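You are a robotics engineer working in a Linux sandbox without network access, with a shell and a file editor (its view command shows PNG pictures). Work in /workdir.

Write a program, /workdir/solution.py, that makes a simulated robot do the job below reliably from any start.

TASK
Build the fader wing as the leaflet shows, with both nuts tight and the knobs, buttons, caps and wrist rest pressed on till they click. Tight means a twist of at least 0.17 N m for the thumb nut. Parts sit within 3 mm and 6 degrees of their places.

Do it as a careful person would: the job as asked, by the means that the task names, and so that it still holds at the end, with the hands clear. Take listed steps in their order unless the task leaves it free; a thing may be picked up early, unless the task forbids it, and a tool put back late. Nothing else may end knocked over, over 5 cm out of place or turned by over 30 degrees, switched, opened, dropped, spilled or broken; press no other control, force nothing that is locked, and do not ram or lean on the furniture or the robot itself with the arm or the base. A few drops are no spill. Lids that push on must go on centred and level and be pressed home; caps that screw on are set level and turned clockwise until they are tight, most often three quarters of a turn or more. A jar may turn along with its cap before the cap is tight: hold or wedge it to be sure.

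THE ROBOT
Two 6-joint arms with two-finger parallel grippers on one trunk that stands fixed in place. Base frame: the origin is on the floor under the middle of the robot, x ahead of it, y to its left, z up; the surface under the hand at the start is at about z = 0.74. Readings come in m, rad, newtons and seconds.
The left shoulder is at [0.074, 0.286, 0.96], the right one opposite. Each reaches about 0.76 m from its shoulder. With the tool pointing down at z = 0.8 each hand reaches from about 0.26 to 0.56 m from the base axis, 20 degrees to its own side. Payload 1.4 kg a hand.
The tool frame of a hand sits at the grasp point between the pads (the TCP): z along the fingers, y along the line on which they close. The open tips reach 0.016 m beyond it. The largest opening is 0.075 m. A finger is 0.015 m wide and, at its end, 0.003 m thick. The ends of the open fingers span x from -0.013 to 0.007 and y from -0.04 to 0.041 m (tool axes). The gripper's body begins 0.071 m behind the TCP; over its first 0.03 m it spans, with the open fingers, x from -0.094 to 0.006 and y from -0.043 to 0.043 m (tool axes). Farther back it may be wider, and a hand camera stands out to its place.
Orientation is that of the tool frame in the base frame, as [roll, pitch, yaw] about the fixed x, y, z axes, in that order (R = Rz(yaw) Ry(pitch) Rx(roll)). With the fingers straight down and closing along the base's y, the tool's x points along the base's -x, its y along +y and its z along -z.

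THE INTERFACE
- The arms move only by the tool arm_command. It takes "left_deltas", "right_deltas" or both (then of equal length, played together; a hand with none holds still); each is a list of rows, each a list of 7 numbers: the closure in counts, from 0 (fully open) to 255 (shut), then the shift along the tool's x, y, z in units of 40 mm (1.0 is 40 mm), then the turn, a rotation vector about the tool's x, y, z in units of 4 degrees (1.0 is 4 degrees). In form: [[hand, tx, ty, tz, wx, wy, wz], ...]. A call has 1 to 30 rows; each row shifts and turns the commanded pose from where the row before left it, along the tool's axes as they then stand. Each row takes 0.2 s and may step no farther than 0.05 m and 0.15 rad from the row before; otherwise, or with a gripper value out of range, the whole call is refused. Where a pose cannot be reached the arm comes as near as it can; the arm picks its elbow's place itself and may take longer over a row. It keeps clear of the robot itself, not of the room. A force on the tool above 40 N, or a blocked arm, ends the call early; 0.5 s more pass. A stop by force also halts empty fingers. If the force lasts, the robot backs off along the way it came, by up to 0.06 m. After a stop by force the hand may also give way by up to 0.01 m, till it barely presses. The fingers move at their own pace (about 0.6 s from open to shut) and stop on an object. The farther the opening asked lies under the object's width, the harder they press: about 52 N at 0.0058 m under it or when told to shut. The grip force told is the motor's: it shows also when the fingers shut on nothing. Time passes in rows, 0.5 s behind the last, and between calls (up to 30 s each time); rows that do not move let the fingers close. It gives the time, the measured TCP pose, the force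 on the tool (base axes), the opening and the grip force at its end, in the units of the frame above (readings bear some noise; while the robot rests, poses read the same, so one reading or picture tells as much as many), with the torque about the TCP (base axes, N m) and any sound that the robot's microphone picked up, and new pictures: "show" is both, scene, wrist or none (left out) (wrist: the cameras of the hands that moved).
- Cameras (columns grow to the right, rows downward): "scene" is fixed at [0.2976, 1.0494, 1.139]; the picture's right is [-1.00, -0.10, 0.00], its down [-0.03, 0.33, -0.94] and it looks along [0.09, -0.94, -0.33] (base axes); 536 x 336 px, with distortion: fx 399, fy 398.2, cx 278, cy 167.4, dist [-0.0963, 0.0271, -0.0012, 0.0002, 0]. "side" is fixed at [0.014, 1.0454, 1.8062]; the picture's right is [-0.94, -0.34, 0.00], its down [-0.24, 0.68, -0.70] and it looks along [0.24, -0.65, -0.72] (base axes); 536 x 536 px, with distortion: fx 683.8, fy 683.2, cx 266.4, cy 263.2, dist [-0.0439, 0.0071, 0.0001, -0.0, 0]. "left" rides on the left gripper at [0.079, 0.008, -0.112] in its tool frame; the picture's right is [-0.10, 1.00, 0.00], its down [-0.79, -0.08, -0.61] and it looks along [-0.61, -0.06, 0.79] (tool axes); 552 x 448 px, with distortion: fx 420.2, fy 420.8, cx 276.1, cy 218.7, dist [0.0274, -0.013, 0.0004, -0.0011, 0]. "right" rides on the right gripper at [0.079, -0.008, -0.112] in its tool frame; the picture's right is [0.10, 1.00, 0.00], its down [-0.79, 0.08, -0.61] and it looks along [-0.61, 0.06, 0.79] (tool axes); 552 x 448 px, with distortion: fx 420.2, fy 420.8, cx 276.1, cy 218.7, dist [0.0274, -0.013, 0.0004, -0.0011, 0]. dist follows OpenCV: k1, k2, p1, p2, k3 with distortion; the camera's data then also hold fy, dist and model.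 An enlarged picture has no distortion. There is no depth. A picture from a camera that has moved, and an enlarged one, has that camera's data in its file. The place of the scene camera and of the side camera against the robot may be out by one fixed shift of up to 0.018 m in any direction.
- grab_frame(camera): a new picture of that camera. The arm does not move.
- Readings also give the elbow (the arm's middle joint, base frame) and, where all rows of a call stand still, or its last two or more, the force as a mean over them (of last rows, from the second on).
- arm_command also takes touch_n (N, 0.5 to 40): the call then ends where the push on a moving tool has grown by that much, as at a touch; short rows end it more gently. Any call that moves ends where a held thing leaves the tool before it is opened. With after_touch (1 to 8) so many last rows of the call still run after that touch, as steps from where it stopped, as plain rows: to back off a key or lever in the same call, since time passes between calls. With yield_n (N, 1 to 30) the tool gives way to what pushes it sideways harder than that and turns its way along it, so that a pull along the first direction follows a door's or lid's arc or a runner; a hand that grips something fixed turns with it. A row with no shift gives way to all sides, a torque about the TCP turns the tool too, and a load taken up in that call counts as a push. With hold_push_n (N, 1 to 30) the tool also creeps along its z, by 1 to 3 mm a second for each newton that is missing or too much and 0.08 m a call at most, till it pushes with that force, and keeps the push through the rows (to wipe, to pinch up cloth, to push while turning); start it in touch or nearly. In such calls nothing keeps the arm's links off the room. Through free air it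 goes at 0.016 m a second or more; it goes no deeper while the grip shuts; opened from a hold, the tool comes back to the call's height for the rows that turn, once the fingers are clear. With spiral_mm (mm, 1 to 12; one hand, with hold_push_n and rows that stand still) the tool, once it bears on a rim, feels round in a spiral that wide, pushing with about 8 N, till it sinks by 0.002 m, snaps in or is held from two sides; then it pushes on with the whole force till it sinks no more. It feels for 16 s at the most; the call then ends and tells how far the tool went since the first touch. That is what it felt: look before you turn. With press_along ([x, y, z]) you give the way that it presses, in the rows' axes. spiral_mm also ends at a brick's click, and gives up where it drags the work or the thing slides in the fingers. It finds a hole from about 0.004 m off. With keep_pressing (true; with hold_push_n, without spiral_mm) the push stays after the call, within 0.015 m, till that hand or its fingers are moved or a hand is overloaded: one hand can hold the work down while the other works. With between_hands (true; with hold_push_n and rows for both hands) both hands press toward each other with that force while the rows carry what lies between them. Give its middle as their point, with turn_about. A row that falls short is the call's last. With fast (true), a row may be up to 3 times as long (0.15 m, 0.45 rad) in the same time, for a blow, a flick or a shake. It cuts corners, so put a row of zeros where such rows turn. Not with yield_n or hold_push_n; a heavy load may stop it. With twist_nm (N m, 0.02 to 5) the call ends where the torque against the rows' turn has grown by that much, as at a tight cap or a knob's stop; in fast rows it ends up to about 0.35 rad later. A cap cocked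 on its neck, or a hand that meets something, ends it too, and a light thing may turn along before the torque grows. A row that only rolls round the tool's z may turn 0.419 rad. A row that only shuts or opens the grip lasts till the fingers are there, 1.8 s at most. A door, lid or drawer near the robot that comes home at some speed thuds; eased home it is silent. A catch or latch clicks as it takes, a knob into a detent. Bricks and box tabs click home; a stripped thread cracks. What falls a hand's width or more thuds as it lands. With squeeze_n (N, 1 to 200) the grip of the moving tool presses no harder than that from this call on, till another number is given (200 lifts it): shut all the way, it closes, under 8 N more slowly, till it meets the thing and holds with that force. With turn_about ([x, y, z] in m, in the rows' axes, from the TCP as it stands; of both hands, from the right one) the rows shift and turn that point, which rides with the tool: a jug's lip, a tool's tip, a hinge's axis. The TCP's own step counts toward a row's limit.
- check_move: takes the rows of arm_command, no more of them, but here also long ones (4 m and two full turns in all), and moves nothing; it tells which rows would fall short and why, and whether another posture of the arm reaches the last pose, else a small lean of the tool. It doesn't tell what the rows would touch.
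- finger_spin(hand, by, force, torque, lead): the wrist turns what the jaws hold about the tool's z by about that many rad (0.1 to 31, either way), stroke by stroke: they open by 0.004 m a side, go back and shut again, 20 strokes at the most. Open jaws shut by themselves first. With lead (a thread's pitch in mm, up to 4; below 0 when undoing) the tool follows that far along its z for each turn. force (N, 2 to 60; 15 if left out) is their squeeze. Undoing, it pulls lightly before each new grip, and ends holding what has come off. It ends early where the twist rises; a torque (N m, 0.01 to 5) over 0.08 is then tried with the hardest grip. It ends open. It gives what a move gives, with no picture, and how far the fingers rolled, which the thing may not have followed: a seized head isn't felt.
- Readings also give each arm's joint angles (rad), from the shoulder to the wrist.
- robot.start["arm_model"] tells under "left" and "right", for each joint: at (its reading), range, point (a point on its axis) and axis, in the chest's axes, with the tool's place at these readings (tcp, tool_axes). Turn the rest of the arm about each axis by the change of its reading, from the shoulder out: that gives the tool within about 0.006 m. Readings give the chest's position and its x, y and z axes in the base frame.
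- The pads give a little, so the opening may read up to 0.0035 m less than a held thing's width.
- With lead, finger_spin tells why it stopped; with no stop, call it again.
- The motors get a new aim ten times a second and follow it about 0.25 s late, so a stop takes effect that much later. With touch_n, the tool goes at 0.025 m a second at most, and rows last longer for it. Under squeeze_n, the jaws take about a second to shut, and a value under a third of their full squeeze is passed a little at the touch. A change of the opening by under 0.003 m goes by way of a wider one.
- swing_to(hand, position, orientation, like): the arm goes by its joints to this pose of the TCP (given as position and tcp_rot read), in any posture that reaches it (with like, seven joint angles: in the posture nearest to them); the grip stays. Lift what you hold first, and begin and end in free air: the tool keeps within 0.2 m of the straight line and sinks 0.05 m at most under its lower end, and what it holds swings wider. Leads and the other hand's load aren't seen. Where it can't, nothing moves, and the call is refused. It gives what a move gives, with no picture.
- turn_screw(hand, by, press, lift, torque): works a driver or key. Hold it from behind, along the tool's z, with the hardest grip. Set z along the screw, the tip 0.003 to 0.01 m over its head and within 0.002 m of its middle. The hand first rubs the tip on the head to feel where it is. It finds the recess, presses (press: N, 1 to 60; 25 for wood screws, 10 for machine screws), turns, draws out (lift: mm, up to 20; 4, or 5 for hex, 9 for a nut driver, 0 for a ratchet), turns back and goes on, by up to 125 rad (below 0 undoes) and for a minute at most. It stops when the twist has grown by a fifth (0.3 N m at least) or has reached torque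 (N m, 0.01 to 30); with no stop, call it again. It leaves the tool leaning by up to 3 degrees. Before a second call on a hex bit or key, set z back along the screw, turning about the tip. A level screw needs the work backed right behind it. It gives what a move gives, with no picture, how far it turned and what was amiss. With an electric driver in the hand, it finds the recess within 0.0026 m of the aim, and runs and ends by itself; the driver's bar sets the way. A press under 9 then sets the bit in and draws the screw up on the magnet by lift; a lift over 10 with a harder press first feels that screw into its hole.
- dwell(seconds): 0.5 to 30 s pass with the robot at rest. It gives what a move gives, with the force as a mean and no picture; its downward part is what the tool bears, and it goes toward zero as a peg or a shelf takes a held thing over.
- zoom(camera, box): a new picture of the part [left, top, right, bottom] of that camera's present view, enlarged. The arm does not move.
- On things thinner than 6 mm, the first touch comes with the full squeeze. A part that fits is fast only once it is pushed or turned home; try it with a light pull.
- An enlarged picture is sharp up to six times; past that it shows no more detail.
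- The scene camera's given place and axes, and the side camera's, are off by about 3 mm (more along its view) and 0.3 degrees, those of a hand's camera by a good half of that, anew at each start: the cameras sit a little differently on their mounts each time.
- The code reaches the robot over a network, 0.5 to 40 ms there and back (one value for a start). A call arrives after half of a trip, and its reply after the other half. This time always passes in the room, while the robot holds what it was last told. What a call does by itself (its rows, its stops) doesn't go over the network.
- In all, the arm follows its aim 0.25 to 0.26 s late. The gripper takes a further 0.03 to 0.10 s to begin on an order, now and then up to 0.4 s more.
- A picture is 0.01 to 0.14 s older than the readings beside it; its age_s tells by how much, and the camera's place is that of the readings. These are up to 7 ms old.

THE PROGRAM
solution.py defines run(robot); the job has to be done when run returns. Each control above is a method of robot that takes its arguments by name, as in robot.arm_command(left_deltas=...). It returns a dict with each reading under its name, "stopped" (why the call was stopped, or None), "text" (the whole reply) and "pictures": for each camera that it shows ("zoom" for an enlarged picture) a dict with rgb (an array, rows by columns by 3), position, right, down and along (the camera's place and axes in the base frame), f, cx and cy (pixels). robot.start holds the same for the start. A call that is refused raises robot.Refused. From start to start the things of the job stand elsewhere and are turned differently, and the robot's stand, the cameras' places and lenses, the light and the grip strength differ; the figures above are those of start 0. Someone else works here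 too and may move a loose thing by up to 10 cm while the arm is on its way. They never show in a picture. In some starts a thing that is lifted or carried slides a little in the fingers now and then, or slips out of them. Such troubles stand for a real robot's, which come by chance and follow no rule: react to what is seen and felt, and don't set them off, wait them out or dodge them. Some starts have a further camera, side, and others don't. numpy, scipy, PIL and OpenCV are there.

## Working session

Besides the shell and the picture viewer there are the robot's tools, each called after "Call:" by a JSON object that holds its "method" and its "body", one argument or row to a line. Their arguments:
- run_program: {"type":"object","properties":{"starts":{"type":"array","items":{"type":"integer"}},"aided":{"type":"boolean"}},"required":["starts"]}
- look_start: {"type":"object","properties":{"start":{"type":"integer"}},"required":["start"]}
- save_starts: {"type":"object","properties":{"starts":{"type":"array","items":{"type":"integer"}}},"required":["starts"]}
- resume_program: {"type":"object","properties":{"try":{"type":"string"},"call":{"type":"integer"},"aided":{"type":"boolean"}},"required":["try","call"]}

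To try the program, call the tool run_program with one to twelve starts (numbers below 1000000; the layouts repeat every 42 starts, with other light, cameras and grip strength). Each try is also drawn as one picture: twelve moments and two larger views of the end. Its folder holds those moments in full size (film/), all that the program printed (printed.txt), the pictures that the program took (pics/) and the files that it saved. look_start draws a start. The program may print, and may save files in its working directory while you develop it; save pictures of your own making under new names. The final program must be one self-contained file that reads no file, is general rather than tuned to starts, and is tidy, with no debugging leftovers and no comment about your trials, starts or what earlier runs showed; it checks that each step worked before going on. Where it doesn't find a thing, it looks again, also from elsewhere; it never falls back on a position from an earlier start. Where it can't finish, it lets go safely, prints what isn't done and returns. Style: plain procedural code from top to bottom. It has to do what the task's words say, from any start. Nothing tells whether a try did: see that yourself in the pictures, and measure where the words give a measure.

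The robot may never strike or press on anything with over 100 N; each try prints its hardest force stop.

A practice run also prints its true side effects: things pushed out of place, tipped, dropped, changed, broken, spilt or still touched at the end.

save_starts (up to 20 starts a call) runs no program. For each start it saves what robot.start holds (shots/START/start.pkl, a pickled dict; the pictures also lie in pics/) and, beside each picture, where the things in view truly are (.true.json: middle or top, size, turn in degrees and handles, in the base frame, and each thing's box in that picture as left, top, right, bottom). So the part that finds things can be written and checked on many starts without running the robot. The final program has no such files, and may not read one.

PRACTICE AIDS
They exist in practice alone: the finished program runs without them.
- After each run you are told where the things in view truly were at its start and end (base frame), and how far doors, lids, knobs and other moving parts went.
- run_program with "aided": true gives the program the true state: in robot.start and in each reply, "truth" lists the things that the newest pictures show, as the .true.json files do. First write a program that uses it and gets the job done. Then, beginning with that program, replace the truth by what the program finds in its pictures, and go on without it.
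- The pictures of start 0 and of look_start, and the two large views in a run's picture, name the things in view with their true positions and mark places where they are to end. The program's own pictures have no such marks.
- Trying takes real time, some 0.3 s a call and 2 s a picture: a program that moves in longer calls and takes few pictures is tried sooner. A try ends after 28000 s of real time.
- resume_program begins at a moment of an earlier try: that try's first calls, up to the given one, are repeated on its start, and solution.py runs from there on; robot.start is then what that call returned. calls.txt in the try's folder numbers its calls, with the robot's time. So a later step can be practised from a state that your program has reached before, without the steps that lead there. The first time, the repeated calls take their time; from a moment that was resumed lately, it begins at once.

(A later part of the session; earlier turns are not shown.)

```bash
cd /workdir && wc -l src/*.py && ls runs* tries* 2>/dev/null | head; cat tools/build.sh; cat tools/seat.sh; cat tools/calls.sh
```

```text
    82 src/a_head.py
   143 src/b_shapes.py
   265 src/c_arm.py
   190 src/d_vision.py
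   165 src/e_moves.py
   364 src/f_find.py
   166 src/g_grasp.py
   595 src/h_work.py
  1970 total
runs:
002_start0
003_start0
004_start0
004_start1
004_start2
004_start3
005_start0
005_start1
006_start11
#!/bin/bash
# build.sh [extra files...]  -> dev build;  build.sh final -> stripped build
cd /workdir
if [ "$1" = final ]; then cat src/*.py | grep -v '#dev$' | grep -v '^\s*note(' > solution.py; else cat src/*.py dev/hooks.py "$@" > solution.py; fi
python -m py_compile solution.py && wc -l solution.py
#!/bin/bash
# seat.sh RUN SEATNO [width] [all]
f=$(ls -d /workdir/runs/$1)/log.txt
awk -v s=$2 '/==== SEAT/{on=($4==s)} on' $f | grep -v "{'head pan, tilt': [^']*}" | { if [ -z "$4" ]; then grep -v '^    \.\.'; else cat; fi; } | sed -E 's/ +/ /g; s/\[ /[/g; s/([0-9]\.[0-9]{2})[0-9]/\1/g' | cut -c1-${3:-130}
#!/bin/bash
# calls.sh RUN from to [width]
awk -v a=$2 -v b=$3 '{match($0,/\[[0-9]+\]/); n=substr($0,RSTART+1,RLENGTH-2)+0; if(n>=a&&n<=b)print}' /workdir/runs/$1/log.txt | sed -E 's/^ +\.\. //; s/ +/ /g; s/\[ /[/g; s/-0\. /0 /g; s/\. / /g; s/\.\]/]/g; s/([0-9]\.[0-9]{2})[0-9]/\1/g' | cut -c1-${4:-130}
```

```bash
cd /workdir && cat src/c_arm.py
```

```text
# ---------------------------------------------------------------- the arms

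SHOULDER, UPPER_ARM, FOREARM, WRIST = 0.02, 0.264, np.hypot(0.245, 0.06), 0.0739
FOREARM_BEND = np.arctan2(0.06, 0.245)
WRIST_TO_TCP = np.array([0.044, 0.0, 0.1663])
PAD = np.array([0.0, 0.0, 0.011])                            # where the fingertips hold a thing, from the TCP
JOINT_LOW = np.array([-2.5, -1.45, 0.42, -1.49, -1.48, -2.02])
JOINT_HIGH = np.array([2.5, 2.0, 2.9, 1.49, 1.48, 2.02])
LINK_WEIGHTS = 9.81 * np.array([0.0, 1.3, 1.0, 0.45, 0.4, 0.7])
STIFFNESS = np.array([80.0, 80.0, 80.0, 10.0, 10.0, 10.0])   # N m per rad that a motor trails its aim
FLEX = np.array([0.0, 1.7, 1.5, 11.0, 6.0, 0.0]) * 1e-3      # rad per N m that the readings miss
PLAY = np.array([2.5, 0.9, 0.9, 1.3, 1.3, 0.8]) * 1e-3       # rad that a pulling motor runs ahead of its joint
FRICTION = np.array([5.5, 10.5, 10, 11, 13, 10]) * 1e-3      # rad of lead that keeps an unloaded joint moving
DROOP = np.array([0.0, 0.35, 0.6, 0.0, 0.0, 0.0]) * 1e-3     # rad per N m that a joint rests below its aim


def chain(joints):
    """Points on the joint axes, these axes and the tool's pose, from the arm's foot."""
    swing = turn(Z * joints[0])
    pitches = np.cumsum(joints[1:4]) - [0, FOREARM_BEND, 0]
    links = np.c_[np.sin(pitches), np.zeros(3), np.cos(pitches)] * [[UPPER_ARM], [FOREARM], [WRIST]]
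    points = np.cumsum([0 * X, SHOULDER * X, *links, 0 * X], axis=0) @ swing.T
    wrist = swing @ turn(Y * pitches[2])
    axes = wrist @ turn(X * joints[4]) @ turn(Z * joints[5])
    return (points, np.array([Z, *[swing[:, 1]] * 3, wrist[:, 0], axes[:, 2]]),
            pose(axes, points[5] + axes @ WRIST_TO_TCP))


def solve_chain(tool):
    """The joint angles that give a tool pose, from the arm's foot, with the elbow up."""
    wrist = tool[:3, 3] - tool[:3, :3] @ WRIST_TO_TCP
    swing = heading(wrist)
    axes = turn(-Z * swing) @ tool[:3, :3]
    pitch = np.arctan2(axes[0, 2], axes[2, 2]) % (2 * np.pi)
    out, up = norm(wrist[:2]) - SHOULDER - WRIST * np.sin(pitch), wrist[2] - WRIST * np.cos(pitch)
    elbow = np.arccos(np.clip((out ** 2 + up ** 2 - UPPER_ARM ** 2 - FOREARM ** 2) / (2 * UPPER_ARM * FOREARM), -1, 1))
    lean = np.arctan2(out, up) - np.arctan2(FOREARM * np.sin(elbow), UPPER_ARM + FOREARM * np.cos(elbow))
    return np.array([swing, lean, elbow + FOREARM_BEND, pitch - lean - elbow - FOREARM_BEND,
                     -np.arcsin(np.clip(axes[1, 2], -1, 1)), np.arctan2(axes[1, 0], axes[1, 1])])


def burden(joints):
    """The torque of the arm's own weight on each joint."""
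    points, axes, tool = chain(joints)
    middles = np.vstack([(points[:4] + points[1:5]) / 2, points[5] + [[0, 0, 0.02], [0.015, 0, 0.08]] @ tool[:3, :3].T])
    levers = ((middles[None] - points[:, None]) * np.cross(-Z, axes)[:, None]).sum(2)
    return np.triu(levers) @ LINK_WEIGHTS


def read_pose(reply, side):
    return pose(Rotation.from_euler("xyz", reply[side + "_tcp_rot"]).as_matrix(), reply[side + "_position"])


def camera_pose(picture):
    axes = Rotation.from_matrix(np.c_[picture["right"], picture["down"], picture["along"]])
    return pose(axes.as_matrix(), picture["position"])


def new_arm(robot, side):
    start = robot.start
    mount = inv(read_pose(start, side)) @ camera_pose(start["pictures"][side])
    foot = np.add(start["chest position"], np.multiply(start["arm_model"][side]["point"][0], [1, 1, 0]))
    arm = {"robot": robot, "side": side, "foot": foot, "lens": start["pictures"][side], "read_mount": mount,
           "mount": mount, "base": pose(position=foot), "fitted_base": pose(position=foot),
           "offsets": np.zeros(6), "sightings": [], "tcp_seen": np.zeros((0, 3)), "load": 0.0,
           "sticking": np.full((2, 6), 1.55), "closure": 0, "heard": "", "parked": False, "shunned": []}
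    take_reply(arm, start)
    arm["aim"] = arm["joints"]
    return arm


def take_reply(arm, reply):
    side = arm["side"]
    arm["joints"] = solve_chain(shifted(read_pose(reply, side), -arm["foot"]))
    arm["width"] = reply[side + "_gripper_width"]
    arm["heard"] = (arm["heard"] + str(reply.get("heard", ""))).split("pop")[-1]      # a pop undoes a snap
    arm["reply"] = reply
    set_load(arm, arm["load"])


def set_load(arm, newtons):
    """Reckons the joints' friction, droop and bending with a weight in the hand."""
    arm["load"], torques = newtons, burden(arm["joints"])
    carried = newtons * joint_rates(arm, true_pose(arm, arm["joints"])[:3, 3])[:, 2]
    arm["friction"] = FRICTION + 1.15e-3 * np.abs(torques - carried)
    arm["droop"] = carried / STIFFNESS - DROOP * torques
    arm["bend"] = -FLEX * carried


def lost_motion(arm):
    """How far the joints lag behind their readings by gear play and under a load."""
    return PLAY * np.tanh(2.5 * (arm["aim"] - arm["joints"] - arm["droop"]) / arm["friction"]) - arm["bend"]


def true_pose(arm, joints):
    return arm["base"] @ chain(joints + arm["offsets"] + FLEX * burden(joints))[2]


def tool_pose(arm):
    """Where the tool truly is."""
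    return true_pose(arm, arm["joints"] - lost_motion(arm))


def joints_for(arm, tool):
    joints = solve_chain(inv(arm["base"]) @ tool) - arm["offsets"]
    return joints - FLEX * burden(joints)


def reach_margin(arm, tool):
    joints = joints_for(arm, tool)
    return min((joints - JOINT_LOW).min(), (JOINT_HIGH - joints).min())


def rows_through(arm, poses):
    steps = [inv(first) @ second for first, second in zip([chain(arm["aim"])[2], *poses], poses)]
    return [[arm["closure"], *np.r_[step[:3, 3] / 0.04, turn_vector(step[:3, :3]) / (4 * DEGREE)].round(9).tolist()]
            for step in steps]


def send(arm, aims, **options):
    """Aims the motors at these joint angles in turn. Tells whether the call ran to its end."""
    aims = np.clip(aims, JOINT_LOW - 0.035, JOINT_HIGH + 0.035)
    corners = [chain(aim)[2] for aim in [arm["aim"], *aims]]
    rows = rows_through(arm, [tool for pair in zip(corners, corners[1:]) for tool in straight(*pair, 0.048, 0.145)])
    arm["aim"] = aims[-1]
    before = arm["joints"]  #dev
    for first in range(0, len(rows), 30):
        reply = arm["robot"].arm_command(**{arm["side"] + "_deltas": rows[first:first + 30]}, **options)
        take_reply(arm, reply)
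        if reply["stopped"] or "out of reach" in reply["text"]:
            arm["aim"] = arm["joints"]
            renew_aim(arm, arm["joints"])
            return False
    keep("send", side=arm["side"], aims=aims, before=before, after=arm["joints"], reply={k: v for k, v in reply.items() if k.startswith(arm["side"] + "_")})  #dev
    return True


def renew_aim(arm, aim):
    """Tells the motors their aim outright: the steps from aim to aim drift, and a stop of either arm cancels them."""
    aim = np.clip(aim, JOINT_LOW - 0.035, JOINT_HIGH + 0.035)
    side, tool = arm["side"], shifted(chain(aim)[2], arm["foot"])
    with contextlib.suppress(arm["robot"].Refused):
        take_reply(arm, arm["robot"].swing_to(hand=side, position=tool[:3, 3].tolist(),
                                              orientation=Rotation.from_matrix(tool[:3, :3]).as_euler("xyz").tolist(),
                                              like=list(arm["reply"][side + "_joint angles"])))
        arm["aim"] = aim
        note("renewed", (aim - arm["joints"]) * 1000, level=2)


def trunk_room(arm, tool, opening):
    """How far the hand is from the trunk's stand and the arm's foot, by the readings, as the robot itself reckons it."""
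    hand = hand_at(shifted(chain(joints_for(arm, tool))[2], arm["foot"]), opening)
    from_stand = hand[(hand[:, 2] < 0.865) & (np.abs(hand[:, 1]) < 0.45), 0].min(initial=1) - 0.163
    return min(from_stand, norm((hand - arm["foot"])[:, :2], axis=1).min() - 0.055)


def present(arm):
    return arm["joints"] - lost_motion(arm)


def at_ease(arm):
    """The aim at which no motor pulls on its joint."""
    return arm["joints"] + arm["droop"]


def drive(arm, goals, **options):
    """Takes the joints through the goals, each led by as much as its friction needs."""
    last, ways, aims = present(arm), np.zeros(6), []
    for goal in goals:
        moving = np.abs(goal - last) > 0.001
        ways, last = np.where(moving, np.sign(goal - last), ways), np.where(moving, goal, last)
        aims.append(last - arm["bend"] + arm["droop"] + ways * arm["friction"])
    return send(arm, aims + aims[-1:] * 2, **options)


def glide(arm, *goals, step=0.008):
    """Moves the tool on straight lines through the goals."""
    legs = zip([tool_pose(arm), *goals], goals)
    return drive(arm, [joints_for(arm, tool) for leg in legs for tool in straight(*leg, step, 0.06)])


def joint_rates(arm, point):
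    """For each joint, how a point that rides on the tool shifts and turns with it."""
    points, axes, _ = chain(arm["joints"] + arm["offsets"])
    return np.c_[np.cross(axes, point - carry(arm["base"], points)), axes]


def nudge(arm, change):
    """Moves joints by less than they jump when they break loose, with a short tug. Learns how hard each sticks."""
    before, ways, ease = present(arm), np.sign(change), at_ease(arm)
    cells = (ways > 0).astype(int), np.arange(6)
    send(arm, [ease + ways * arm["sticking"][cells] * arm["friction"] + 1.6 * change, ease, ease])
    short = ways * (change + before - present(arm)) / arm["friction"]
    arm["sticking"][cells] = np.clip(arm["sticking"][cells] + np.clip(short, -0.3, 0.3), 1, [3, 1.9, 3, 3, 3, 3])
    note("nudge", change * 1000, (present(arm) - before) * 1000, arm["sticking"][cells], level=2)


def line_up(arm, held, goal, tolerance, gap=0.0):
    """Nudges a frame that rides on the tool till a dip of the shoulder by the gap would bring it to the goal.

    The tolerances are sideways, in height and in yaw. Gives the distance that is left.
    """
    sticking, misses = arm["sticking"].copy(), []
    while True:
        now = tool_pose(arm) @ held
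        shift, vector = difference(now, goal)
        rates = joint_rates(arm, now[:3, 3])[:, [0, 1, 2, 5]]
        along_arc = np.eye(4) - np.outer([0, 0, 1, 0], rates[1] * [1, 1, 0, 0] / rates[1, 2])
        miss, rates = np.r_[shift, vector[2]] @ along_arc + [0, 0, gap, 0], rates @ along_arc
        note("line_up", miss * 1000, vector[:2] * 1000, level=2)
        misses.append(norm(miss[:3]))
        wrong = np.array([norm(miss[:2]), abs(miss[2]), abs(miss[3])]) > tolerance
        if not wrong.any():
            return misses[-1]
        if len(misses) > 10 or (len(misses) > 3 and min(misses[-3:]) > max(0.002, 0.75 * misses[-4])):
            arm["sticking"] = sticking
            return misses[-1]
        joints, rows = ([1, 3, 4, 5], [0, 1, 2, 3]) if wrong[1] else ([3, 4, 5], [0, 1, 3])
        change = np.zeros(6)
        change[joints] = np.linalg.lstsq(rates[joints][:, rows].T, miss[rows], rcond=0.02)[0]
        nudge(arm, np.clip(change, -0.014, 0.014) * (np.abs(change) > [0, 0, 0, 0.0006, 0.0008, tolerance[2] / 2]))


def dip(arm, depth):
    """Lowers the hand by the shoulder alone, which keeps the other joints where they were nudged."""
    shoulder = np.eye(6)[1]
    lead = depth / -joint_rates(arm, tool_pose(arm)[:3, 3])[1, 2]
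    send(arm, [at_ease(arm) + shoulder * (1.3 * arm["friction"] + lead * share) for share in (0.3, 0.6, 1, 1)])


def height_over(arm, tool):
    return (tool_pose(arm) - tool)[2, 3]


def press(arm, goal, force, sway=1.0, rows=7, pull=0 * X):
    """Presses the tool down toward a pose beneath it. A sway of 1 just shakes the wrist free of its friction."""
    goal = shifted(goal, Z * height_over(arm, goal))
    aim = joints_for(arm, goal) - arm["bend"] + arm["droop"] + arm["friction"] * [0, 1, 0, 0, 0, 0]
    aim += joint_rates(arm, carry(goal, PAD))[:, :3] @ (pull - force * Z) / STIFFNESS
    waves = np.sin(np.arange(rows)[:, None] * [1.05, 1.57, 1.57, 0.85, 1.25, 1.05] + [1.57, 0, 3.14, 0, 4.71, 0.5])
    return send(arm, [(arm["aim"] + aim) / 2, *(aim + waves * arm["friction"] * [1, 0.3, 0.3, sway, sway, sway]), aim])


def feel_round(arm):
    """Lets the tool seek an opening beneath it, in a spiral."""
    send(arm, [arm["aim"]] * 4, hold_push_n=5, spiral_mm=7, press_along=(-tool_pose(arm)[2, :3]).tolist())
    renew_aim(arm, at_ease(arm))


def closure_for(width):
    return int(np.clip(255 * (1 - width / 0.075), 0, 255))


def set_opening(arm, width):
    arm["closure"] = closure_for(width)
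    send(arm, [at_ease(arm)] * 3, squeeze_n=200)


def shut_gently(arm):
    """Meets a part with a light squeeze before the full one, which would shoot it away if it were caught by an edge."""
    arm["closure"] = 255
    send(arm, [at_ease(arm)] * 8, squeeze_n=6)
    set_opening(arm, 0)
```

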